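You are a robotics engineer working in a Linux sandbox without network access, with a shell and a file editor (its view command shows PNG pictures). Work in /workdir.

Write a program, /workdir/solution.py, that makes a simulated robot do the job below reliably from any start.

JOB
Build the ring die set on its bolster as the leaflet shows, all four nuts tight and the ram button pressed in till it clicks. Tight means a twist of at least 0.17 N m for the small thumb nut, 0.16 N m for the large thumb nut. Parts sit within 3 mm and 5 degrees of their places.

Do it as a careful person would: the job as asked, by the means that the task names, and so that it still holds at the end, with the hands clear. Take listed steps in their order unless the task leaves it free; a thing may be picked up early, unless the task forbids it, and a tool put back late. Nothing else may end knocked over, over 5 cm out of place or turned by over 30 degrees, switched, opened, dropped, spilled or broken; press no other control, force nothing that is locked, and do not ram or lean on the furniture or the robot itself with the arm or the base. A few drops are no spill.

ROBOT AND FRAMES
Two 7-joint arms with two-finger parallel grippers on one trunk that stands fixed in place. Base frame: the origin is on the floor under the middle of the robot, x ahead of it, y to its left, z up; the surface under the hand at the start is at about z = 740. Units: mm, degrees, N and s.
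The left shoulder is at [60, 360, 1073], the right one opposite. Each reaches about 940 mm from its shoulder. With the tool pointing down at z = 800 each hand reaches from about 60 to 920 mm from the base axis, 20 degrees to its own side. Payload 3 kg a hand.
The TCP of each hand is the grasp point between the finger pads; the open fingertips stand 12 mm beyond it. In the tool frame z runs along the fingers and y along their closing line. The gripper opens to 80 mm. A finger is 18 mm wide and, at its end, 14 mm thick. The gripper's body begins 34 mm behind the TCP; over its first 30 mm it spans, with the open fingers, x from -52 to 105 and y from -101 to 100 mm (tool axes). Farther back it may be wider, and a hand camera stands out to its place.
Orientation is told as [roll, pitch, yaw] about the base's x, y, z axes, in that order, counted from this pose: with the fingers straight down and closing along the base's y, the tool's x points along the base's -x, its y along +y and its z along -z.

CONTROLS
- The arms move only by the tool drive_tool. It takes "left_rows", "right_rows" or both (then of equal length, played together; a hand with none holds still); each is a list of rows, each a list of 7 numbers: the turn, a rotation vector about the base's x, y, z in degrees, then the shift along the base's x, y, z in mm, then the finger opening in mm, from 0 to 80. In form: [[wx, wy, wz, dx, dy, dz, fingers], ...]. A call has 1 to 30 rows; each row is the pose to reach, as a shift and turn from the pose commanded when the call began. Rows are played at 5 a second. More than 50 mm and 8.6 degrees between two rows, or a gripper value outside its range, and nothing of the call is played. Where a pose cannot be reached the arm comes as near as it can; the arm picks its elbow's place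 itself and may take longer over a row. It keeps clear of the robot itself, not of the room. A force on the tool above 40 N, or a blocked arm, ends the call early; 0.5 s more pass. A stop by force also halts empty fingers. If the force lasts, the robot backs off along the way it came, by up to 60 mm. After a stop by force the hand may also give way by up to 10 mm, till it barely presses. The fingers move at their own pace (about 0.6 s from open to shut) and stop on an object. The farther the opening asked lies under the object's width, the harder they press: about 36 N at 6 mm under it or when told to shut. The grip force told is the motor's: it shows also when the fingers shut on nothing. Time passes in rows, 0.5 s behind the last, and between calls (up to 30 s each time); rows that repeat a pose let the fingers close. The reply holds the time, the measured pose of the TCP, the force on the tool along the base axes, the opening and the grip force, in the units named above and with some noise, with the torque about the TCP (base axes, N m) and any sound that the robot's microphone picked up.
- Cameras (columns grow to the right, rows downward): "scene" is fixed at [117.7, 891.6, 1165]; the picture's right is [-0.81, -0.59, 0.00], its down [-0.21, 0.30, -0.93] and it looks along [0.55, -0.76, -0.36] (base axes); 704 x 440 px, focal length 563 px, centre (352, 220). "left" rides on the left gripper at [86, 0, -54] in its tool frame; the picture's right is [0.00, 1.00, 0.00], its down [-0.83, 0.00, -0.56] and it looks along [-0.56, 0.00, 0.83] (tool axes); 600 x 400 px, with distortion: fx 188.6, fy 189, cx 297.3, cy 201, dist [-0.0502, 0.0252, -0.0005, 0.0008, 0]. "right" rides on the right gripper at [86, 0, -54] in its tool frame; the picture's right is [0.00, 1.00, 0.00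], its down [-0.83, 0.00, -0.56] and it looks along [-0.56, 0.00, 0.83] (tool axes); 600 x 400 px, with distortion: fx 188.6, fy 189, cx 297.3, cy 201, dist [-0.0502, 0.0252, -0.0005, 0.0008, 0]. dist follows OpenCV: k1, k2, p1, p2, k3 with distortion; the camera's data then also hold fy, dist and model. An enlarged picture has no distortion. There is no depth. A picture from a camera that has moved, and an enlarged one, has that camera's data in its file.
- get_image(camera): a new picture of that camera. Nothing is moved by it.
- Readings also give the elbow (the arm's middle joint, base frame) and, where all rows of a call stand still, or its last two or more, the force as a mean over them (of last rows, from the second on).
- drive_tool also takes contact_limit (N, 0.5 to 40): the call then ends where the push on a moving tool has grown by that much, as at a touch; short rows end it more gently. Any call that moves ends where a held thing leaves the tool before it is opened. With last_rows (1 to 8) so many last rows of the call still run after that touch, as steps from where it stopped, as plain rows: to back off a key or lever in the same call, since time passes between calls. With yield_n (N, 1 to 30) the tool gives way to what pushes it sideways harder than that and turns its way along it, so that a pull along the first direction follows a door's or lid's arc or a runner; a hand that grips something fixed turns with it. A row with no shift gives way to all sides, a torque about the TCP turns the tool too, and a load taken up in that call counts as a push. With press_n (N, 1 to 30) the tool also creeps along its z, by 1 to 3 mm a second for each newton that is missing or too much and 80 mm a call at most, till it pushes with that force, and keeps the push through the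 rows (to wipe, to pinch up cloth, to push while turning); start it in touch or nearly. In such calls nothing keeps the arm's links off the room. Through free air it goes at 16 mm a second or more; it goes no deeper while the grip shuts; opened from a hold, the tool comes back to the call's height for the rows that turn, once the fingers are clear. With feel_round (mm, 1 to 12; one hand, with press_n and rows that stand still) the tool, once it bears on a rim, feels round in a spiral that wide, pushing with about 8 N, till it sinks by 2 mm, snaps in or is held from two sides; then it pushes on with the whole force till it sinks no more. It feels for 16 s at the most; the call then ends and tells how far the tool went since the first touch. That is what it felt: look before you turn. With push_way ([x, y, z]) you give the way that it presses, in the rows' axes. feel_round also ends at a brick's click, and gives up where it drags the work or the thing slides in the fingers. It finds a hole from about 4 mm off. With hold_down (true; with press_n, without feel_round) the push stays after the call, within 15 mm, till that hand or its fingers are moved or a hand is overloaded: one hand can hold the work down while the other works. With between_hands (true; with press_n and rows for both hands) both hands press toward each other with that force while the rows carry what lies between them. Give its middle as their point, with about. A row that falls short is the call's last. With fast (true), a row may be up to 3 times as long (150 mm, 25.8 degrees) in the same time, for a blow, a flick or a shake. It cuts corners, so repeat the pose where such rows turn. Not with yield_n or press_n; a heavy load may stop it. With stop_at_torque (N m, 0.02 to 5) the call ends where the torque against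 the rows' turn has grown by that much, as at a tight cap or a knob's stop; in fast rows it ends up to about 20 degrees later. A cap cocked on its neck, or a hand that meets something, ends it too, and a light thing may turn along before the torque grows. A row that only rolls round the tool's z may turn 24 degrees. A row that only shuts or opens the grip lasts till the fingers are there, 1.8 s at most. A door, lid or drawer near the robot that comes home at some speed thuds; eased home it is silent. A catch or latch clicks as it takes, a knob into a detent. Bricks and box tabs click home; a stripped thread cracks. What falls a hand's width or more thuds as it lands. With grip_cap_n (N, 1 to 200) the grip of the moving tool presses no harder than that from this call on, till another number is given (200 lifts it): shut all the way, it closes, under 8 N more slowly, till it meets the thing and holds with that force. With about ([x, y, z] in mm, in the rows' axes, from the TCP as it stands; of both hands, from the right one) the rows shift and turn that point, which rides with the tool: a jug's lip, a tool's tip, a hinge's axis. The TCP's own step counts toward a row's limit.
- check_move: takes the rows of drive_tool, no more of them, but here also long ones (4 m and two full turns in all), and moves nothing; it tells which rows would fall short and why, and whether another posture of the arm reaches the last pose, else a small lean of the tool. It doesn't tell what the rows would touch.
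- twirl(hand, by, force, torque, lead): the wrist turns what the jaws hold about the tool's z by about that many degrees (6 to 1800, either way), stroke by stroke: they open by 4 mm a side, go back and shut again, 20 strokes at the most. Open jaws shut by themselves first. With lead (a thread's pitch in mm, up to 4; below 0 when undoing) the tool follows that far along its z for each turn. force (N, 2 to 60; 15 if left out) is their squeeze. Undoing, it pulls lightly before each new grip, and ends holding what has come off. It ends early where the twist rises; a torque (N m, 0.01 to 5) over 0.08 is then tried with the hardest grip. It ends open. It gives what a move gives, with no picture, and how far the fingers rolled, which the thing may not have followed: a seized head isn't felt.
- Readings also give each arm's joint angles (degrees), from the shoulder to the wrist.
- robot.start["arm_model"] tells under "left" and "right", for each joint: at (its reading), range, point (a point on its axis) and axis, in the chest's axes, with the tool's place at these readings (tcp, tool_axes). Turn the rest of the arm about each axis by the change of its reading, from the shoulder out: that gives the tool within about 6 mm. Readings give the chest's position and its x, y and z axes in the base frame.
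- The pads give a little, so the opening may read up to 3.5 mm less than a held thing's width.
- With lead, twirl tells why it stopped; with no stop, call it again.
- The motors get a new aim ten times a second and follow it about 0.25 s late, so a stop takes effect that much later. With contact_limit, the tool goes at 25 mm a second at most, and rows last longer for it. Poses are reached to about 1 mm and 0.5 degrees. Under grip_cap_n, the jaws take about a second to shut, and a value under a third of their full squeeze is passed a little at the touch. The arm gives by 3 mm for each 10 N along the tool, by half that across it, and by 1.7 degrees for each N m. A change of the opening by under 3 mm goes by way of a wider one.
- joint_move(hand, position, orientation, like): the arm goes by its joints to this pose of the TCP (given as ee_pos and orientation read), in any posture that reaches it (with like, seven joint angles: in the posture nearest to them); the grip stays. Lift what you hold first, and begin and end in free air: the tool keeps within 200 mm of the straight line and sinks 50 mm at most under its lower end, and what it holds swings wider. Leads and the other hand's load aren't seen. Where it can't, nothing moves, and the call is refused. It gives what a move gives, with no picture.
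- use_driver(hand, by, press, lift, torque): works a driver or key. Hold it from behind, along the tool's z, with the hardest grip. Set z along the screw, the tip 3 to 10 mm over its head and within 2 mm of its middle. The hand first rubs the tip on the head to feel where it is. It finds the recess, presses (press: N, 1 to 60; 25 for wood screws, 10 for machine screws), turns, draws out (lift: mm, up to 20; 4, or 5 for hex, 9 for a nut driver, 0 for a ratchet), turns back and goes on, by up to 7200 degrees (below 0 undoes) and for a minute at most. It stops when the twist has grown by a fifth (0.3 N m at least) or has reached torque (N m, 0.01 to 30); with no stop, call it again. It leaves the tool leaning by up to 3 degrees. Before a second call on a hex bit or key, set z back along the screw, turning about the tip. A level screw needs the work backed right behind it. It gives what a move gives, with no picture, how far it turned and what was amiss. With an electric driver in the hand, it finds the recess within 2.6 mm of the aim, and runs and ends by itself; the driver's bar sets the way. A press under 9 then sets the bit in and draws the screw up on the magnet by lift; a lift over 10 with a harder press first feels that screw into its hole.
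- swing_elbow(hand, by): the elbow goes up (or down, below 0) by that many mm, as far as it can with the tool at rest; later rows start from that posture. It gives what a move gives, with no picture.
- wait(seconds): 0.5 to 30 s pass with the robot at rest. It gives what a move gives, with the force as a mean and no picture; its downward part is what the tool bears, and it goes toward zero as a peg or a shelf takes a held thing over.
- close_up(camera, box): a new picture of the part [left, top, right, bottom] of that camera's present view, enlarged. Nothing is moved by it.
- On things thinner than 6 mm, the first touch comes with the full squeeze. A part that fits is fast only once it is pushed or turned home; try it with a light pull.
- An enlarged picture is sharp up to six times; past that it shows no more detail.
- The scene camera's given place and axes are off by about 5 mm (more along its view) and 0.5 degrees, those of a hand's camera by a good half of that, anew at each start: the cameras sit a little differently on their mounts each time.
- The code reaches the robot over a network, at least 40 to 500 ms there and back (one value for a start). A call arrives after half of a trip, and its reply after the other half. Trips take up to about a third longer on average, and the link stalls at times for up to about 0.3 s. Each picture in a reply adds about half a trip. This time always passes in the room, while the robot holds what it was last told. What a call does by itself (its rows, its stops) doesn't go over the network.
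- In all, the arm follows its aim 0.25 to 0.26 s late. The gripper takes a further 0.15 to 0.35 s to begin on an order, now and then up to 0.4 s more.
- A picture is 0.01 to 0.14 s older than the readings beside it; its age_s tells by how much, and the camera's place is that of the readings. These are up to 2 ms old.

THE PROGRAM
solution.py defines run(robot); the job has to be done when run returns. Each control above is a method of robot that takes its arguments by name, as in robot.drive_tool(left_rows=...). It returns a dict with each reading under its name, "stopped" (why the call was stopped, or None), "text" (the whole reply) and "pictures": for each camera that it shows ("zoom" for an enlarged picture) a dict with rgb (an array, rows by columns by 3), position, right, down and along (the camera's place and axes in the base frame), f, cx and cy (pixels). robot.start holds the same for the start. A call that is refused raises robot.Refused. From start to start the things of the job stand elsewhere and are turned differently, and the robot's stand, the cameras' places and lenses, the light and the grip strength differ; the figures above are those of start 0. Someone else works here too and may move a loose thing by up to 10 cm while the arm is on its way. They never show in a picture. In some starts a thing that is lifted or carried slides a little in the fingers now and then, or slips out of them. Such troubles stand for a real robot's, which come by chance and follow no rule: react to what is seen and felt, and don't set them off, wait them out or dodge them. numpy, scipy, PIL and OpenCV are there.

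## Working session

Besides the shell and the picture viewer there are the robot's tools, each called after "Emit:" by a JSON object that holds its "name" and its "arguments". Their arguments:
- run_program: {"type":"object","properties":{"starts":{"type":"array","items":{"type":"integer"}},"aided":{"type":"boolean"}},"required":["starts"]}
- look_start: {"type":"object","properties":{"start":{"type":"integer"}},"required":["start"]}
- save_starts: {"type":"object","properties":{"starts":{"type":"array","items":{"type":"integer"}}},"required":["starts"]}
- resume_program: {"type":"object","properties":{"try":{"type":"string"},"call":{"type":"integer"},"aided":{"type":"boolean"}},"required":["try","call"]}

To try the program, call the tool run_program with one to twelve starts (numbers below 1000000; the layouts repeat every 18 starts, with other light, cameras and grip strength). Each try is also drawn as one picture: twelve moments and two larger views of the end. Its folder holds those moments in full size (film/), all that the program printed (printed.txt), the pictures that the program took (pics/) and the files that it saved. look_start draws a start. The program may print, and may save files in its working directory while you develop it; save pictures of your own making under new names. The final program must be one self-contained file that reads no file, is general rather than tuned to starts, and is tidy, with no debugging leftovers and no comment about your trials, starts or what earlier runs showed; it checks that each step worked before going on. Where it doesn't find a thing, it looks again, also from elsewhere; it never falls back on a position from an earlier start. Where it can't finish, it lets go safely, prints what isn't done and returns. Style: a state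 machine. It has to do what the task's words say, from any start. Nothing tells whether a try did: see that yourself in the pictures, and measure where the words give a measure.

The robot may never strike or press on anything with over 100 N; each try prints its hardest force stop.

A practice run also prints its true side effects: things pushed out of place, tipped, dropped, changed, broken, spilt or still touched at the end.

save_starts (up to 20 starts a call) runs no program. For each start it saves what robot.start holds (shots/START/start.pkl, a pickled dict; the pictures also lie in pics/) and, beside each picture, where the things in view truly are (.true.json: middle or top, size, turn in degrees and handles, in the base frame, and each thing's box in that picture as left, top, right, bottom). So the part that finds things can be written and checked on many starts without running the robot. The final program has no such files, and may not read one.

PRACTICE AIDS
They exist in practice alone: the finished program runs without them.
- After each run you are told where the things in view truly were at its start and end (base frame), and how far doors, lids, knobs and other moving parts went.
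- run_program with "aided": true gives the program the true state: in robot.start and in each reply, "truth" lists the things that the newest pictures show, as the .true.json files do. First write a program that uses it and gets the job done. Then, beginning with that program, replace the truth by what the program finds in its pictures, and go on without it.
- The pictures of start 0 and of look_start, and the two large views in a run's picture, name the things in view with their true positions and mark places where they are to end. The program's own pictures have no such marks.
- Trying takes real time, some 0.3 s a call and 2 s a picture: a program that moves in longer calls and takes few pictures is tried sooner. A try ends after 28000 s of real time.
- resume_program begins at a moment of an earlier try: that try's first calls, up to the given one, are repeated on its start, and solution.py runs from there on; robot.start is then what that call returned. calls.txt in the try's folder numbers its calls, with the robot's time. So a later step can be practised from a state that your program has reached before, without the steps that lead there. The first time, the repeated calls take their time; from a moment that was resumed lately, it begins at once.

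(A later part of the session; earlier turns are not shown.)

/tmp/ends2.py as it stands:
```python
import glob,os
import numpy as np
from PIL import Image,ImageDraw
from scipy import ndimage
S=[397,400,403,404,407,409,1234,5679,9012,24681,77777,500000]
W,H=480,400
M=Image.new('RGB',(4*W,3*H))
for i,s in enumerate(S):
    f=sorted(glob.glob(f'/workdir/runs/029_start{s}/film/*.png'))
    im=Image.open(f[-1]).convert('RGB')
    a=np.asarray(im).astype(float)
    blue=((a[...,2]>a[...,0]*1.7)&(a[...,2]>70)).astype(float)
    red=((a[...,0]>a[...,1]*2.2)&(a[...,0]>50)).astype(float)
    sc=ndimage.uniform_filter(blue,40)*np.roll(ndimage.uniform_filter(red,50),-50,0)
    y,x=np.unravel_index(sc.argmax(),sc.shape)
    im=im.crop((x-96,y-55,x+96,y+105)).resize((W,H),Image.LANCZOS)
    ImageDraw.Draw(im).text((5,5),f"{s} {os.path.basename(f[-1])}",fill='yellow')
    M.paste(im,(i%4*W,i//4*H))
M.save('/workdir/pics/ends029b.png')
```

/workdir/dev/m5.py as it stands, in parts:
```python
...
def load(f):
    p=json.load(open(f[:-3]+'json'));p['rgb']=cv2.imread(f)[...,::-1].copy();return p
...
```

```bash
cd /workdir; cp dev/final_029.txt solution.py; md5sum solution.py; d=$(ls -d runs/*_start400 | tail -1); echo $d; grep -n -B6 -A5 'FORCE STOP' $d/log.txt | cut -c1-800; grep -n 'SLIP\|TRAVEL\|felt\|STOP\|SHORT' $d/log.txt | cut -c1-250
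```

```text
614991e0a03e36fa541429e07be28f45  solution.py
runs/034_start400
125:felt stopped in row 3 (right hand): it sank and bears again, or is held from two sides; the commanded pose is now the measured one off [-0.03 -0.07 6.1] F [-2.4 -0.52 5.4]
185:SLIP guide bush [632.7 -107.4 869.9] 129.9
199:felt stopped in row 3 (right hand): it sank and bears again, or is held from two sides; the commanded pose is now the measured one off [-0.41 -0.20 -2.2] F [-0.79 -0.69 3.2]
```

Emit:
{"name": "run_program", "arguments": {"starts": [414,416,419,420,429,430,31417,271826,161803,141421,999983,654322]}}

```text
start 414: the program ran to its end; ended at 1611 s after 612 calls; force stops 0; side effects: none; picture: runs/035_start414/film.png
truly, at the start (base frame, mm): core rod middle [774.0, 157.0, 779.0], turned 131.0 degrees; pressure pad middle [585.0, -55.0, 745.0], turned -176.0 degrees; lower punch middle [550.0, 169.0, 765.0], turned 115.0 degrees; clamp strap middle [449.0, 154.0, 744.0], turned -10.0 degrees; die spring middle [724.0, -150.0, 761.0], turned 67.0 degrees; guide bush middle [642.0, -312.0, 748.0], turned -84.0 degrees; stop collar middle [797.0, 100.0, 757.0], turned -147.0 degrees; die spring middle [746.0, 5.0, 761.0], turned 35.0 degrees; guide bush middle [634.0, 0.0, 748.0], turned 70.0 degrees; stop collar middle [609.0, -209.0, 757.0], turned 107.0 degrees; die plate middle [663.0, 322.0, 746.0], turned 65.0 degrees; ring die middle [685.0, -74.0, 752.0], turned 17.0 degrees; top plate middle [540.0, 490.0, 745.0], turned -5.0 degrees; upper punch middle [787.0, -53.0, 764.0], turned -87.0 degrees; ram button middle [737.0, -255.0, 771.0], turned 169.0 degrees; small thumb nut middle [504.0, -71.0, 748.0], turned 63.0 degrees
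truly, at the end (base frame, mm): core rod middle [665.0, 135.0, 791.0], turned 164.0 degrees; pressure pad middle [666.0, 135.0, 765.0], turned -172.0 degrees; lower punch middle [665.0, 135.0, 795.0], turned 111.0 degrees; clamp strap middle [666.0, 135.0, 782.0], turned -90.0 degrees; die spring middle [665.0, 77.0, 781.0], turned 88.0 degrees; guide bush middle [665.0, 77.0, 810.0], turned -64.0 degrees; stop collar middle [665.0, 193.0, 836.0], turned -145.0 degrees; die spring middle [665.0, 192.0, 781.0], turned 55.0 degrees; guide bush middle [665.0, 193.0, 810.0], turned 72.0 degrees; stop collar middle [665.0, 77.0, 836.0], turned 101.0 degrees; die plate middle [665.0, 135.0, 813.0], turned -90.0 degrees; ring die middle [665.0, 135.0, 819.0], turned -8.0 degrees; top plate middle [665.0, 134.0, 858.0], turned -90.0 degrees; upper punch middle [666.0, 135.0, 851.0], turned -87.0 degrees; ram button middle [666.0, 135.0, 878.0], turned 168.0 degrees; small thumb nut middle [711.0, 135.0, 793.0], turned 33.0 degrees
The small thumb nut stands a twist of 0.25 N m.
The small thumb nut stands a twist of 0.21 N m.
The large thumb nut stands a twist of 0.29 N m.
The large thumb nut stands a twist of 0.23 N m.
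The ring die set is built.

start 416: the program ran to its end; ended at 1491 s after 539 calls; force stops 0; side effects: none; picture: runs/035_start416/film.png
truly, at the start (base frame, mm): core rod middle [702.0, 109.0, 779.0], turned -39.0 degrees; pressure pad middle [401.0, -74.0, 745.0], turned 34.0 degrees; lower punch middle [673.0, -151.0, 765.0], turned -28.0 degrees; clamp strap middle [734.0, 227.0, 744.0], turned 49.0 degrees; die spring middle [789.0, -155.0, 761.0], turned -23.0 degrees; guide bush middle [868.0, -366.0, 748.0], turned -16.0 degrees; stop collar middle [538.0, -177.0, 757.0], turned -109.0 degrees; die spring middle [582.0, -291.0, 761.0], turned -70.0 degrees; guide bush middle [785.0, -69.0, 748.0], turned 25.0 degrees; stop collar middle [502.0, 61.0, 757.0], turned -112.0 degrees; die plate middle [417.0, 349.0, 746.0], turned -22.0 degrees; ring die middle [608.0, -202.0, 752.0], turned 38.0 degrees; top plate middle [711.0, 381.0, 745.0], turned -146.0 degrees; upper punch middle [532.0, -110.0, 764.0], turned 168.0 degrees; ram button middle [659.0, -293.0, 771.0], turned -167.0 degrees; small thumb nut middle [469.0, -57.0, 748.0], turned -127.0 degrees
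truly, at the end (base frame, mm): core rod middle [615.0, 85.0, 792.0], turned -13.0 degrees; pressure pad middle [615.0, 85.0, 765.0], turned 36.0 degrees; lower punch middle [615.0, 85.0, 795.0], turned 23.0 degrees; clamp strap middle [615.0, 84.0, 782.0], turned 90.0 degrees; die spring middle [615.0, 143.0, 781.0], turned -3.0 degrees; guide bush middle [615.0, 27.0, 810.0], turned -11.0 degrees; stop collar middle [615.0, 27.0, 836.0], turned -112.0 degrees; die spring middle [615.0, 27.0, 781.0], turned -68.0 degrees; guide bush middle [615.0, 143.0, 810.0], turned 40.0 degrees; stop collar middle [615.0, 143.0, 836.0], turned -109.0 degrees; die plate middle [615.0, 85.0, 813.0], turned -90.0 degrees; ring die middle [615.0, 85.0, 819.0], turned 78.0 degrees; top plate middle [615.0, 84.0, 858.0], turned 90.0 degrees; upper punch middle [615.0, 84.0, 851.0], turned 169.0 degrees; ram button middle [615.0, 84.0, 878.0], turned -166.0 degrees; small thumb nut middle [569.0, 85.0, 793.0], turned -176.0 degrees
The small thumb nut stands a twist of 0.23 N m.
The small thumb nut stands a twist of 0.23 N m.
The large thumb nut stands a twist of 0.23 N m.
The large thumb nut stands a twist of 0.32 N m.
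The ring die set is built.

start 419: the program ran to its end; ended at 1494 s after 501 calls; force stops 0; side effects: none; picture: runs/035_start419/film.png
truly, at the start (base frame, mm): core rod middle [804.0, -344.0, 779.0], turned -79.0 degrees; pressure pad middle [534.0, -162.0, 745.0], turned 174.0 degrees; lower punch middle [587.0, -349.0, 765.0], turned -152.0 degrees; clamp strap middle [889.0, 294.0, 744.0], turned 144.0 degrees; die spring middle [643.0, -295.0, 761.0], turned -106.0 degrees; guide bush middle [474.0, -15.0, 748.0], turned 132.0 degrees; stop collar middle [682.0, -226.0, 757.0], turned -168.0 degrees; die spring middle [486.0, -258.0, 761.0], turned -51.0 degrees; guide bush middle [431.0, -348.0, 748.0], turned -21.0 degrees; stop collar middle [650.0, -158.0, 757.0], turned -101.0 degrees; die plate middle [655.0, 246.0, 746.0], turned -10.0 degrees; ring die middle [446.0, -174.0, 752.0], turned 11.0 degrees; top plate middle [610.0, 432.0, 745.0], turned -168.0 degrees; upper punch middle [620.0, -234.0, 764.0], turned -157.0 degrees; ram button middle [576.0, -439.0, 771.0], turned -161.0 degrees; small thumb nut middle [746.0, -18.0, 748.0], turned -144.0 degrees
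truly, at the end (base frame, mm): core rod middle [615.0, -15.0, 791.0], turned -26.0 degrees; pressure pad middle [615.0, -15.0, 765.0], turned -159.0 degrees; lower punch middle [615.0, -15.0, 795.0], turned -153.0 degrees; clamp strap middle [616.0, -14.0, 782.0], turned 90.0 degrees; die spring middle [614.0, -73.0, 781.0], turned -102.0 degrees; guide bush middle [615.0, 43.0, 810.0], turned 133.0 degrees; stop collar middle [615.0, -73.0, 836.0], turned -146.0 degrees; die spring middle [615.0, 43.0, 781.0], turned -65.0 degrees; guide bush middle [615.0, -73.0, 810.0], turned -19.0 degrees; stop collar middle [615.0, 43.0, 836.0], turned -96.0 degrees; die plate middle [615.0, -15.0, 813.0], turned -90.0 degrees; ring die middle [615.0, -15.0, 819.0], turned 51.0 degrees; top plate middle [616.0, -15.0, 858.0], turned 90.0 degrees; upper punch middle [615.0, -14.0, 851.0], turned -164.0 degrees; ram button middle [615.0, -14.0, 878.0], turned -160.0 degrees; small thumb nut middle [661.0, -15.0, 793.0], turned -17.0 degrees
The small thumb nut stands a twist of 0.26 N m.
The small thumb nut stands a twist of 0.23 N m.
The large thumb nut stands a twist of 0.23 N m.
The large thumb nut stands a twist of 0.33 N m.
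The ring die set is built.

start 420: the program ran to its end; ended at 1601 s after 537 calls; force stops 0; side effects: none; picture: runs/035_start420/film.png
truly, at the start (base frame, mm): core rod middle [721.0, -179.0, 779.0], turned 169.0 degrees; pressure pad middle [898.0, -174.0, 745.0], turned -39.0 degrees; lower punch middle [466.0, 128.0, 765.0], turned -151.0 degrees; clamp strap middle [663.0, 274.0, 744.0], turned -88.0 degrees; die spring middle [666.0, -51.0, 761.0], turned -65.0 degrees; guide bush middle [607.0, -117.0, 748.0], turned 5.0 degrees; stop collar middle [510.0, -69.0, 757.0], turned -43.0 degrees; die spring middle [732.0, 126.0, 761.0], turned -120.0 degrees; guide bush middle [750.0, -376.0, 748.0], turned -81.0 degrees; stop collar middle [550.0, -320.0, 757.0], turned 87.0 degrees; die plate middle [419.0, 268.0, 746.0], turned -114.0 degrees; ring die middle [656.0, -315.0, 752.0], turned -150.0 degrees; top plate middle [557.0, 442.0, 745.0], turned 0.0 degrees; upper punch middle [470.0, -277.0, 764.0], turned 58.0 degrees; ram button middle [582.0, -228.0, 771.0], turned -150.0 degrees; small thumb nut middle [457.0, -155.0, 748.0], turned -81.0 degrees
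truly, at the end (base frame, mm): core rod middle [615.0, 85.0, 791.0], turned -140.0 degrees; pressure pad middle [615.0, 85.0, 765.0], turned -26.0 degrees; lower punch middle [614.0, 85.0, 795.0], turned -153.0 degrees; clamp strap middle [614.0, 86.0, 782.0], turned -90.0 degrees; die spring middle [615.0, 27.0, 781.0], turned -65.0 degrees; guide bush middle [615.0, 143.0, 810.0], turned 4.0 degrees; stop collar middle [615.0, 142.0, 836.0], turned -45.0 degrees; die spring middle [615.0, 143.0, 781.0], turned -123.0 degrees; guide bush middle [615.0, 27.0, 810.0], turned -99.0 degrees; stop collar middle [615.0, 26.0, 836.0], turned 84.0 degrees; die plate middle [614.0, 84.0, 813.0], turned -90.0 degrees; ring die middle [615.0, 85.0, 819.0], turned 171.0 degrees; top plate middle [615.0, 85.0, 858.0], turned -90.0 degrees; upper punch middle [615.0, 85.0, 851.0], turned 59.0 degrees; ram button middle [615.0, 85.0, 878.0], turned -150.0 degrees; small thumb nut middle [569.0, 85.0, 793.0], turned -139.0 degrees
The small thumb nut stands a twist of 0.23 N m.
The small thumb nut stands a twist of 0.23 N m.
The large thumb nut stands a twist of 0.24 N m.
The large thumb nut stands a twist of 0.27 N m.
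The ring die set is built.

start 429: the program ran to its end; ended at 1719 s after 610 calls; force stops 0; side effects: none; picture: runs/035_start429/film.png
truly, at the start (base frame, mm): core rod middle [467.0, -328.0, 779.0], turned 93.0 degrees; pressure pad middle [497.0, 130.0, 745.0], turned -94.0 degrees; lower punch middle [690.0, -209.0, 765.0], turned -36.0 degrees; clamp strap middle [434.0, 68.0, 744.0], turned 102.0 degrees; die spring middle [783.0, -226.0, 761.0], turned -88.0 degrees; guide bush middle [874.0, -272.0, 748.0], turned 175.0 degrees; stop collar middle [414.0, 4.0, 757.0], turned 103.0 degrees; die spring middle [742.0, -39.0, 761.0], turned -17.0 degrees; guide bush middle [668.0, -277.0, 748.0], turned 0.0 degrees; stop collar middle [740.0, 123.0, 757.0], turned -23.0 degrees; die plate middle [543.0, 234.0, 746.0], turned -162.0 degrees; ring die middle [843.0, -174.0, 752.0], turned 23.0 degrees; top plate middle [549.0, 439.0, 745.0], turned 151.0 degrees; upper punch middle [756.0, -416.0, 764.0], turned 116.0 degrees; ram button middle [618.0, -368.0, 771.0], turned -168.0 degrees; small thumb nut middle [765.0, 27.0, 748.0], turned -53.0 degrees
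truly, at the end (base frame, mm): core rod middle [616.0, 35.0, 791.0], turned 143.0 degrees; pressure pad middle [616.0, 35.0, 765.0], turned -68.0 degrees; lower punch middle [615.0, 35.0, 795.0], turned -34.0 degrees; clamp strap middle [616.0, 36.0, 782.0], turned 90.0 degrees; die spring middle [615.0, -23.0, 781.0], turned -85.0 degrees; guide bush middle [615.0, -23.0, 810.0], turned -179.0 degrees; stop collar middle [615.0, -23.0, 836.0], turned 105.0 degrees; die spring middle [615.0, 93.0, 781.0], turned -14.0 degrees; guide bush middle [615.0, 93.0, 810.0], turned 35.0 degrees; stop collar middle [615.0, 93.0, 836.0], turned -28.0 degrees; die plate middle [615.0, 34.0, 813.0], turned -90.0 degrees; ring die middle [616.0, 35.0, 819.0], turned 22.0 degrees; top plate middle [616.0, 35.0, 858.0], turned 90.0 degrees; upper punch middle [616.0, 35.0, 851.0], turned 113.0 degrees; ram button middle [616.0, 35.0, 878.0], turned -170.0 degrees; small thumb nut middle [661.0, 35.0, 793.0], turned -107.0 degrees
The small thumb nut stands a twist of 0.23 N m.
The small thumb nut stands a twist of 0.22 N m.
The guide bush slipped out of the fingers.
The large thumb nut stands a twist of 0.33 N m.
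The large thumb nut stands a twist of 0.33 N m.
The ring die set is built.

start 430: the program ran to its end; ended at 1556 s after 496 calls; force stops 0; side effects: none; picture: runs/035_start430/film.png
truly, at the start (base frame, mm): core rod middle [564.0, 11.0, 779.0], turned -10.0 degrees; pressure pad middle [638.0, -114.0, 745.0], turned 106.0 degrees; lower punch middle [580.0, -116.0, 765.0], turned 11.0 degrees; clamp strap middle [800.0, 469.0, 744.0], turned -130.0 degrees; die spring middle [767.0, -71.0, 761.0], turned -176.0 degrees; guide bush middle [718.0, -70.0, 748.0], turned 107.0 degrees; stop collar middle [633.0, -223.0, 757.0], turned -177.0 degrees; die spring middle [826.0, -192.0, 761.0], turned -73.0 degrees; guide bush middle [524.0, -342.0, 748.0], turned -62.0 degrees; stop collar middle [839.0, -367.0, 757.0], turned 100.0 degrees; die plate middle [722.0, 280.0, 746.0], turned 118.0 degrees; ring die middle [766.0, -413.0, 752.0], turned 56.0 degrees; top plate middle [515.0, 335.0, 745.0], turned 175.0 degrees; upper punch middle [479.0, -17.0, 764.0], turned 153.0 degrees; ram button middle [662.0, -318.0, 771.0], turned -180.0 degrees; small thumb nut middle [662.0, -55.0, 748.0], turned 56.0 degrees
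truly, at the end (base frame, mm): core rod middle [665.0, 85.0, 792.0], turned -28.0 degrees; pressure pad middle [666.0, 85.0, 765.0], turned 111.0 degrees; lower punch middle [665.0, 85.0, 795.0], turned 9.0 degrees; clamp strap middle [666.0, 85.0, 782.0], turned -90.0 degrees; die spring middle [665.0, 143.0, 781.0], turned 167.0 degrees; guide bush middle [665.0, 143.0, 810.0], turned 112.0 degrees; stop collar middle [665.0, 143.0, 836.0], turned -174.0 degrees; die spring middle [665.0, 27.0, 781.0], turned -85.0 degrees; guide bush middle [665.0, 27.0, 810.0], turned -65.0 degrees; stop collar middle [665.0, 27.0, 836.0], turned 101.0 degrees; die plate middle [665.0, 85.0, 813.0], turned 90.0 degrees; ring die middle [666.0, 86.0, 819.0], turned 105.0 degrees; top plate middle [665.0, 86.0, 858.0], turned 90.0 degrees; upper punch middle [666.0, 85.0, 851.0], turned 153.0 degrees; ram button middle [666.0, 85.0, 878.0], turned -180.0 degrees; small thumb nut middle [711.0, 85.0, 793.0], turned 85.0 degrees
The small thumb nut stands a twist of 0.24 N m.
The small thumb nut stands a twist of 0.26 N m.
The large thumb nut stands a twist of 0.31 N m.
The large thumb nut stands a twist of 0.34 N m.
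The ring die set is built.

start 31417: the program ran to its end; ended at 1473 s after 552 calls; force stops 0; side effects: none; picture: runs/035_start31417/film.png
truly, at the start (base frame, mm): core rod middle [473.0, -127.0, 779.0], turned -112.0 degrees; pressure pad middle [798.0, -292.0, 745.0], turned 105.0 degrees; lower punch middle [741.0, -125.0, 765.0], turned 105.0 degrees; clamp strap middle [655.0, 179.0, 744.0], turned -94.0 degrees; die spring middle [578.0, -340.0, 761.0], turned -5.0 degrees; guide bush middle [690.0, -324.0, 748.0], turned -160.0 degrees; stop collar middle [556.0, -200.0, 757.0], turned 148.0 degrees; die spring middle [558.0, -102.0, 761.0], turned 176.0 degrees; guide bush middle [651.0, -94.0, 748.0], turned 176.0 degrees; stop collar middle [496.0, -61.0, 757.0], turned -144.0 degrees; die plate middle [620.0, 288.0, 746.0], turned -6.0 degrees; ring die middle [778.0, 30.0, 752.0], turned -73.0 degrees; top plate middle [888.0, 448.0, 745.0], turned 5.0 degrees; upper punch middle [636.0, -154.0, 764.0], turned 108.0 degrees; ram button middle [578.0, -397.0, 771.0], turned 178.0 degrees; small thumb nut middle [830.0, -239.0, 748.0], turned -2.0 degrees
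truly, at the end (base frame, mm): core rod middle [665.0, 35.0, 791.0], turned -72.0 degrees; pressure pad middle [665.0, 36.0, 765.0], turned -175.0 degrees; lower punch middle [665.0, 35.0, 795.0], turned 110.0 degrees; clamp strap middle [665.0, 35.0, 782.0], turned -90.0 degrees; die spring middle [665.0, -23.0, 781.0], turned -4.0 degrees; guide bush middle [665.0, -23.0, 810.0], turned -137.0 degrees; stop collar middle [665.0, -24.0, 836.0], turned 150.0 degrees; die spring middle [666.0, 93.0, 781.0], turned -165.0 degrees; guide bush middle [665.0, 93.0, 810.0], turned 176.0 degrees; stop collar middle [665.0, 93.0, 836.0], turned -141.0 degrees; die plate middle [665.0, 35.0, 813.0], turned -90.0 degrees; ring die middle [665.0, 35.0, 819.0], turned -60.0 degrees; top plate middle [665.0, 34.0, 858.0], turned -90.0 degrees; upper punch middle [665.0, 35.0, 851.0], turned 110.0 degrees; ram button middle [665.0, 35.0, 878.0], turned 175.0 degrees; small thumb nut middle [619.0, 35.0, 793.0], turned 6.0 degrees
The small thumb nut stands a twist of 0.24 N m.
The small thumb nut stands a twist of 0.23 N m.
The top plate slipped out of the fingers.
The large thumb nut stands a twist of 0.25 N m.
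The large thumb nut stands a twist of 0.26 N m.
The ring die set is built.

start 271826: the program ran to its end; ended at 1581 s after 500 calls; force stops 0; side effects: none; picture: runs/035_start271826/film.png
truly, at the start (base frame, mm): core rod middle [648.0, -219.0, 779.0], turned 37.0 degrees; pressure pad middle [489.0, -127.0, 745.0], turned 162.0 degrees; lower punch middle [420.0, -272.0, 765.0], turned -91.0 degrees; clamp strap middle [451.0, -40.0, 744.0], turned 87.0 degrees; die spring middle [870.0, -317.0, 761.0], turned 32.0 degrees; guide bush middle [739.0, -342.0, 748.0], turned -150.0 degrees; stop collar middle [486.0, -428.0, 757.0], turned 68.0 degrees; die spring middle [742.0, -187.0, 761.0], turned -32.0 degrees; guide bush middle [485.0, -220.0, 748.0], turned 139.0 degrees; stop collar middle [584.0, -339.0, 757.0], turned 159.0 degrees; die plate middle [843.0, 268.0, 746.0], turned 0.0 degrees; ring die middle [759.0, -22.0, 752.0], turned -150.0 degrees; top plate middle [532.0, 314.0, 745.0], turned 67.0 degrees; upper punch middle [770.0, -533.0, 764.0], turned 5.0 degrees; ram button middle [590.0, -540.0, 771.0], turned -169.0 degrees; small thumb nut middle [855.0, -414.0, 748.0], turned 168.0 degrees
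truly, at the end (base frame, mm): pressure pad middle [615.0, -115.0, 765.0], turned 157.0 degrees; lower punch middle [616.0, -115.0, 795.0], turned -89.0 degrees; clamp strap middle [615.0, -115.0, 782.0], turned 90.0 degrees; die spring middle [615.0, -173.0, 781.0], turned 31.0 degrees; guide bush middle [615.0, -173.0, 810.0], turned -150.0 degrees; stop collar middle [615.0, -173.0, 836.0], turned 68.0 degrees; die spring middle [615.0, -57.0, 781.0], turned -27.0 degrees; guide bush middle [615.0, -57.0, 810.0], turned 139.0 degrees; stop collar middle [615.0, -57.0, 836.0], turned 166.0 degrees; die plate middle [616.0, -115.0, 813.0], turned -90.0 degrees; ring die middle [616.0, -115.0, 819.0], turned 168.0 degrees; top plate middle [615.0, -115.0, 858.0], turned -90.0 degrees; upper punch middle [616.0, -115.0, 851.0], turned 5.0 degrees; ram button middle [616.0, -115.0, 878.0], turned -168.0 degrees; small thumb nut middle [569.0, -115.0, 793.0], turned 117.0 degrees; small thumb nut middle [661.0, -115.0, 793.0], turned 103.0 degrees
The small thumb nut stands a twist of 0.23 N m.
The small thumb nut stands a twist of 0.24 N m.
The large thumb nut stands a twist of 0.29 N m.
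The large thumb nut stands a twist of 0.33 N m.
The ring die set is built.

start 161803: the program ran to its end; ended at 1667 s after 634 calls; force stops 0; side effects: none; picture: runs/035_start161803/film.png
truly, at the start (base frame, mm): core rod middle [465.0, -46.0, 779.0], turned 11.0 degrees; pressure pad middle [487.0, 7.0, 745.0], turned -92.0 degrees; lower punch middle [486.0, 94.0, 765.0], turned 149.0 degrees; clamp strap middle [676.0, 238.0, 744.0], turned -125.0 degrees; die spring middle [555.0, -170.0, 761.0], turned -16.0 degrees; guide bush middle [788.0, -168.0, 748.0], turned 67.0 degrees; stop collar middle [732.0, 36.0, 757.0], turned 44.0 degrees; die spring middle [678.0, -53.0, 761.0], turned 95.0 degrees; guide bush middle [405.0, -155.0, 748.0], turned 66.0 degrees; stop collar middle [425.0, 89.0, 757.0], turned -8.0 degrees; die plate middle [506.0, 235.0, 746.0], turned -16.0 degrees; ring die middle [684.0, -167.0, 752.0], turned 50.0 degrees; top plate middle [464.0, 492.0, 745.0], turned -73.0 degrees; upper punch middle [667.0, -103.0, 764.0], turned -2.0 degrees; ram button middle [622.0, -275.0, 771.0], turned -166.0 degrees; small thumb nut middle [779.0, -274.0, 748.0], turned -147.0 degrees
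truly, at the end (base frame, mm): core rod middle [615.0, 85.0, 792.0], turned -29.0 degrees; pressure pad middle [615.0, 84.0, 765.0], turned -111.0 degrees; lower punch middle [615.0, 85.0, 795.0], turned 147.0 degrees; clamp strap middle [614.0, 84.0, 782.0], turned -90.0 degrees; die spring middle [615.0, 26.0, 781.0], turned -17.0 degrees; guide bush middle [615.0, 143.0, 810.0], turned 70.0 degrees; stop collar middle [615.0, 143.0, 836.0], turned 44.0 degrees; die spring middle [615.0, 143.0, 781.0], turned 93.0 degrees; guide bush middle [615.0, 27.0, 810.0], turned 64.0 degrees; stop collar middle [615.0, 26.0, 836.0], turned -9.0 degrees; die plate middle [615.0, 85.0, 813.0], turned 90.0 degrees; ring die middle [615.0, 85.0, 819.0], turned 9.0 degrees; top plate middle [616.0, 85.0, 858.0], turned -90.0 degrees; upper punch middle [616.0, 85.0, 851.0], turned -8.0 degrees; ram button middle [616.0, 85.0, 878.0], turned -165.0 degrees; small thumb nut middle [661.0, 85.0, 793.0], turned -176.0 degrees
The small thumb nut stands a twist of 0.22 N m.
The small thumb nut stands a twist of 0.21 N m.
The large thumb nut stands a twist of 0.26 N m.
The large thumb nut stands a twist of 0.27 N m.
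The ring die set is built.

start 141421: the program ran to its end; ended at 1902 s after 717 calls; force stops 0; side effects: none; picture: runs/035_start141421/film.png
truly, at the start (base frame, mm): core rod middle [916.0, -220.0, 779.0], turned -19.0 degrees; pressure pad middle [489.0, 100.0, 745.0], turned -164.0 degrees; lower punch middle [707.0, -25.0, 765.0], turned -64.0 degrees; clamp strap middle [507.0, 209.0, 744.0], turned -170.0 degrees; die spring middle [861.0, -159.0, 761.0], turned 74.0 degrees; guide bush middle [610.0, 218.0, 748.0], turned -42.0 degrees; stop collar middle [841.0, 28.0, 757.0], turned 157.0 degrees; die spring middle [767.0, 9.0, 761.0], turned -131.0 degrees; guide bush middle [572.0, -252.0, 748.0], turned 15.0 degrees; stop collar middle [638.0, 0.0, 757.0], turned 49.0 degrees; die plate middle [781.0, 415.0, 746.0], turned 16.0 degrees; ring die middle [481.0, -192.0, 752.0], turned 128.0 degrees; top plate middle [567.0, 523.0, 745.0], turned 99.0 degrees; upper punch middle [696.0, -209.0, 764.0], turned 173.0 degrees; ram button middle [794.0, -278.0, 771.0], turned -179.0 degrees; small thumb nut middle [553.0, -52.0, 748.0], turned 2.0 degrees
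truly, at the end (base frame, mm): core rod middle [715.0, 134.0, 791.0], turned -65.0 degrees; pressure pad middle [715.0, 135.0, 765.0], turned -161.0 degrees; lower punch middle [715.0, 135.0, 795.0], turned -63.0 degrees; clamp strap middle [714.0, 134.0, 782.0], turned -90.0 degrees; die spring middle [715.0, 77.0, 781.0], turned 94.0 degrees; guide bush middle [715.0, 193.0, 810.0], turned -22.0 degrees; stop collar middle [715.0, 77.0, 836.0], turned -124.0 degrees; die spring middle [715.0, 193.0, 781.0], turned -143.0 degrees; guide bush middle [715.0, 77.0, 810.0], turned 34.0 degrees; stop collar middle [715.0, 192.0, 836.0], turned 68.0 degrees; die plate middle [716.0, 135.0, 813.0], turned -90.0 degrees; ring die middle [716.0, 135.0, 819.0], turned -159.0 degrees; top plate middle [715.0, 135.0, 858.0], turned 90.0 degrees; upper punch middle [715.0, 134.0, 851.0], turned 165.0 degrees; ram button middle [715.0, 134.0, 878.0], turned 180.0 degrees; small thumb nut middle [669.0, 135.0, 793.0], turned -26.0 degrees
The small thumb nut stands a twist of 0.23 N m.
The small thumb nut stands a twist of 0.23 N m.
The ring die slipped out of the fingers.
The stop collar slipped out of the fingers.
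The large thumb nut stands a twist of 0.31 N m.
The large thumb nut stands a twist of 0.23 N m.
The upper punch slipped out of the fingers.
The ring die set is built.

start 999983: the program ran to its end; ended at 1555 s after 582 calls; force stops 0; side effects: none; picture: runs/035_start999983/film.png
truly, at the start (base frame, mm): core rod middle [372.0, -23.0, 779.0], turned 67.0 degrees; pressure pad middle [688.0, -264.0, 745.0], turned 172.0 degrees; lower punch middle [583.0, -53.0, 765.0], turned -35.0 degrees; clamp strap middle [752.0, 67.0, 744.0], turned -170.0 degrees; die spring middle [482.0, -347.0, 761.0], turned -179.0 degrees; guide bush middle [511.0, 154.0, 748.0], turned 107.0 degrees; stop collar middle [638.0, -152.0, 757.0], turned 62.0 degrees; die spring middle [642.0, -88.0, 761.0], turned 134.0 degrees; guide bush middle [857.0, -256.0, 748.0], turned 0.0 degrees; stop collar middle [382.0, -241.0, 757.0], turned 115.0 degrees; die plate middle [374.0, 198.0, 746.0], turned -161.0 degrees; ring die middle [735.0, -422.0, 752.0], turned 92.0 degrees; top plate middle [703.0, 254.0, 745.0], turned -25.0 degrees; upper punch middle [758.0, -192.0, 764.0], turned -67.0 degrees; ram button middle [552.0, -227.0, 771.0], turned 174.0 degrees; small thumb nut middle [781.0, -240.0, 748.0], turned -175.0 degrees
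truly, at the end (base frame, mm): core rod middle [615.0, 85.0, 791.0], turned 27.0 degrees; pressure pad middle [615.0, 85.0, 765.0], turned -137.0 degrees; lower punch middle [615.0, 85.0, 795.0], turned -38.0 degrees; clamp strap middle [614.0, 86.0, 782.0], turned -90.0 degrees; die spring middle [615.0, 27.0, 781.0], turned -172.0 degrees; guide bush middle [615.0, 143.0, 810.0], turned 139.0 degrees; stop collar middle [615.0, 143.0, 836.0], turned 52.0 degrees; die spring middle [615.0, 143.0, 781.0], turned 130.0 degrees; guide bush middle [615.0, 27.0, 810.0], turned 1.0 degrees; stop collar middle [615.0, 27.0, 836.0], turned 112.0 degrees; die plate middle [615.0, 84.0, 813.0], turned -90.0 degrees; ring die middle [615.0, 85.0, 819.0], turned 131.0 degrees; top plate middle [615.0, 85.0, 858.0], turned -90.0 degrees; upper punch middle [616.0, 85.0, 851.0], turned -68.0 degrees; ram button middle [616.0, 85.0, 878.0], turned 172.0 degrees; small thumb nut middle [661.0, 85.0, 793.0], turned -134.0 degrees
The small thumb nut stands a twist of 0.24 N m.
The small thumb nut stands a twist of 0.25 N m.
The guide bush slipped out of the fingers.
The stop collar slipped out of the fingers.
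The stop collar slipped out of the fingers.
The large thumb nut stands a twist of 0.25 N m.
The large thumb nut slipped out of the fingers.
The large thumb nut stands a twist of 0.26 N m.
The ring die set is built.

start 654322: the program ran to its end; ended at 1587 s after 530 calls; force stops 0; side effects: none; picture: runs/035_start654322/film.png
truly, at the start (base frame, mm): core rod middle [502.0, -65.0, 779.0], turned 100.0 degrees; pressure pad middle [550.0, -231.0, 745.0], turned -122.0 degrees; lower punch middle [441.0, 51.0, 765.0], turned 159.0 degrees; clamp strap middle [654.0, 210.0, 744.0], turned 124.0 degrees; die spring middle [542.0, -126.0, 761.0], turned 139.0 degrees; guide bush middle [342.0, -74.0, 748.0], turned -42.0 degrees; stop collar middle [707.0, 73.0, 757.0], turned 100.0 degrees; die spring middle [768.0, -185.0, 761.0], turned -71.0 degrees; guide bush middle [659.0, -228.0, 748.0], turned 148.0 degrees; stop collar middle [852.0, -328.0, 757.0], turned -146.0 degrees; die plate middle [481.0, 269.0, 746.0], turned 165.0 degrees; ring die middle [522.0, 53.0, 752.0], turned 79.0 degrees; top plate middle [697.0, 426.0, 745.0], turned 90.0 degrees; upper punch middle [796.0, -236.0, 764.0], turned 12.0 degrees; ram button middle [550.0, -347.0, 771.0], turned 178.0 degrees; small thumb nut middle [616.0, -146.0, 748.0], turned -7.0 degrees
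truly, at the end (base frame, mm): core rod middle [615.0, 35.0, 791.0], turned 68.0 degrees; pressure pad middle [616.0, 35.0, 765.0], turned -125.0 degrees; lower punch middle [615.0, 35.0, 795.0], turned 156.0 degrees; clamp strap middle [615.0, 35.0, 782.0], turned 91.0 degrees; die spring middle [614.0, 93.0, 781.0], turned 118.0 degrees; guide bush middle [615.0, 93.0, 810.0], turned -45.0 degrees; stop collar middle [615.0, 93.0, 836.0], turned 78.0 degrees; die spring middle [615.0, -23.0, 781.0], turned -72.0 degrees; guide bush middle [615.0, -23.0, 810.0], turned 144.0 degrees; stop collar middle [615.0, -23.0, 836.0], turned -165.0 degrees; die plate middle [614.0, 36.0, 813.0], turned -90.0 degrees; ring die middle [615.0, 36.0, 819.0], turned 128.0 degrees; top plate middle [615.0, 35.0, 858.0], turned 90.0 degrees; upper punch middle [615.0, 35.0, 851.0], turned -2.0 degrees; ram button middle [615.0, 35.0, 878.0], turned 178.0 degrees; small thumb nut middle [661.0, 35.0, 793.0], turned -67.0 degrees
The small thumb nut stands a twist of 0.23 N m.
The small thumb nut stands a twist of 0.23 N m.
The large thumb nut stands a twist of 0.34 N m.
The large thumb nut stands a twist of 0.30 N m.
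The ring die set is built.
```

```bash
sed -i 's/^S=.*/S=[414,416,419,420,429,430,31417,271826,161803,141421,999983,654322]/; s/029_start/035_start/; s/ends029b/ends035b/' /tmp/ends2.py; python3 /tmp/ends2.py
cat > /tmp/rod.py <<'EOF'
import glob,json
import numpy as np
from PIL import Image,ImageDraw
d='/workdir/runs/035_start271826'
f=sorted(glob.glob(d+'/pics/*zoom.png'))
calls=[l.split() for l in open(d+'/calls.txt') if 'close_up' in l]
sel=[]
for c,p in zip(calls,f):
    j=json.load(open(p[:-3]+'json')); im=Image.open(p)
    v=np.array([615,-115,830])-j['position']; z=v@j['along']
    x=v@j['right']/z*j['f']+j['cx']; y=v@j['down']/z*j['f']+j['cy']
    if 0<z<200 and 0<x<im.width and 0<y<im.height: sel.append((c,p))
sel=sel[:3]+sel[-13:-4]
W,H=450,300
M=Image.new('RGB',(4*W,3*H))
for i,(c,p) in enumerate(sel):
    im=Image.open(p).convert('RGB').resize((W,H),Image.LANCZOS)
    ImageDraw.Draw(im).text((5,5),f"call {c[0]} t {c[1]}",fill='yellow')
    M.paste(im,(i%4*W,i//4*H))
M.save('/workdir/pics/rod271826.png')
EOF
python3 /tmp/rod.py; cd /workdir; md5sum solution.py runs/035_start414/solution.py runs/029_start397/solution.py; cat runs/029_*/printed.txt runs/035_*/printed.txt | grep -c slipped; grep -l slipped runs/029_*/printed.txt runs/035_*/printed.txt | wc -l; cat runs/029_*/printed.txt runs/035_*/printed.txt | grep -o '0\.[0-9]* N m' | sort | sed -n '1p;$p;$='
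```

```text
614991e0a03e36fa541429e07be28f45  solution.py
614991e0a03e36fa541429e07be28f45  runs/035_start414/solution.py
614991e0a03e36fa541429e07be28f45  runs/029_start397/solution.py
20
10
0.21 N m
0.41 N m
96
```

View /workdir/pics/ends035b.png

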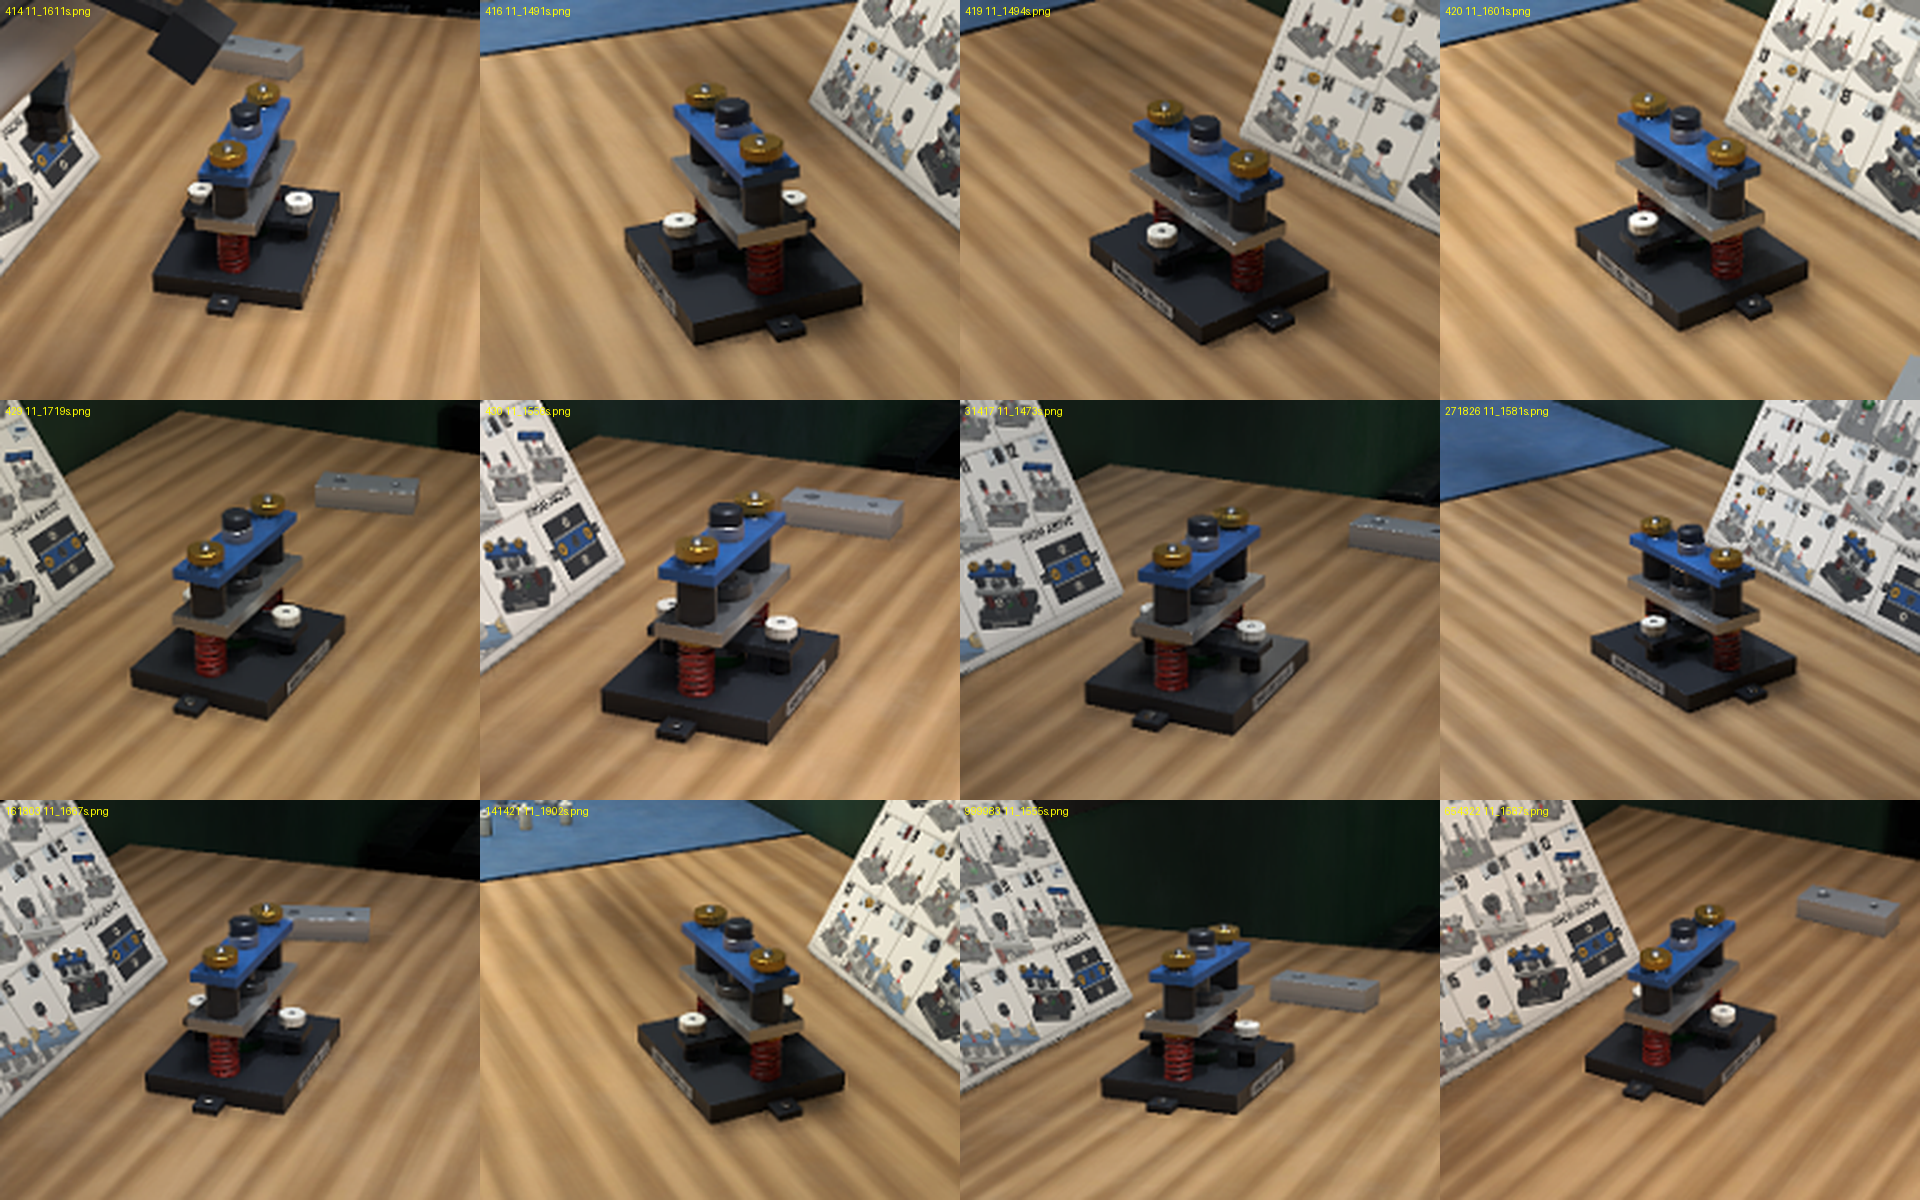

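View /workdir/pics/rod271826.png

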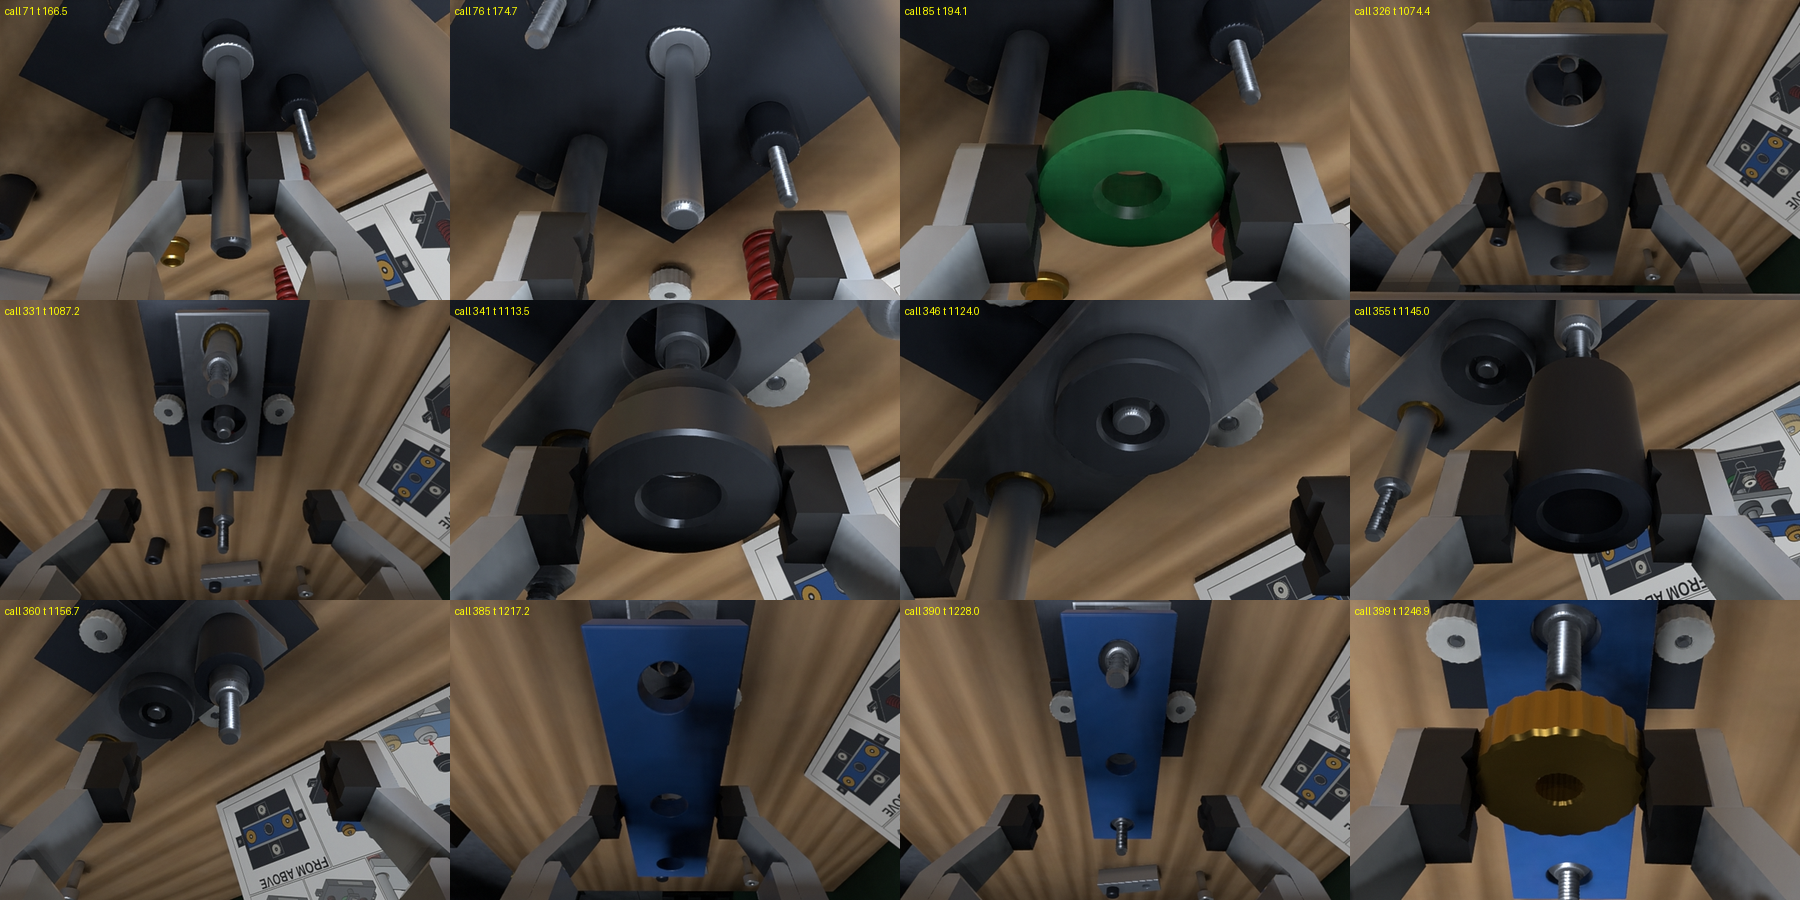

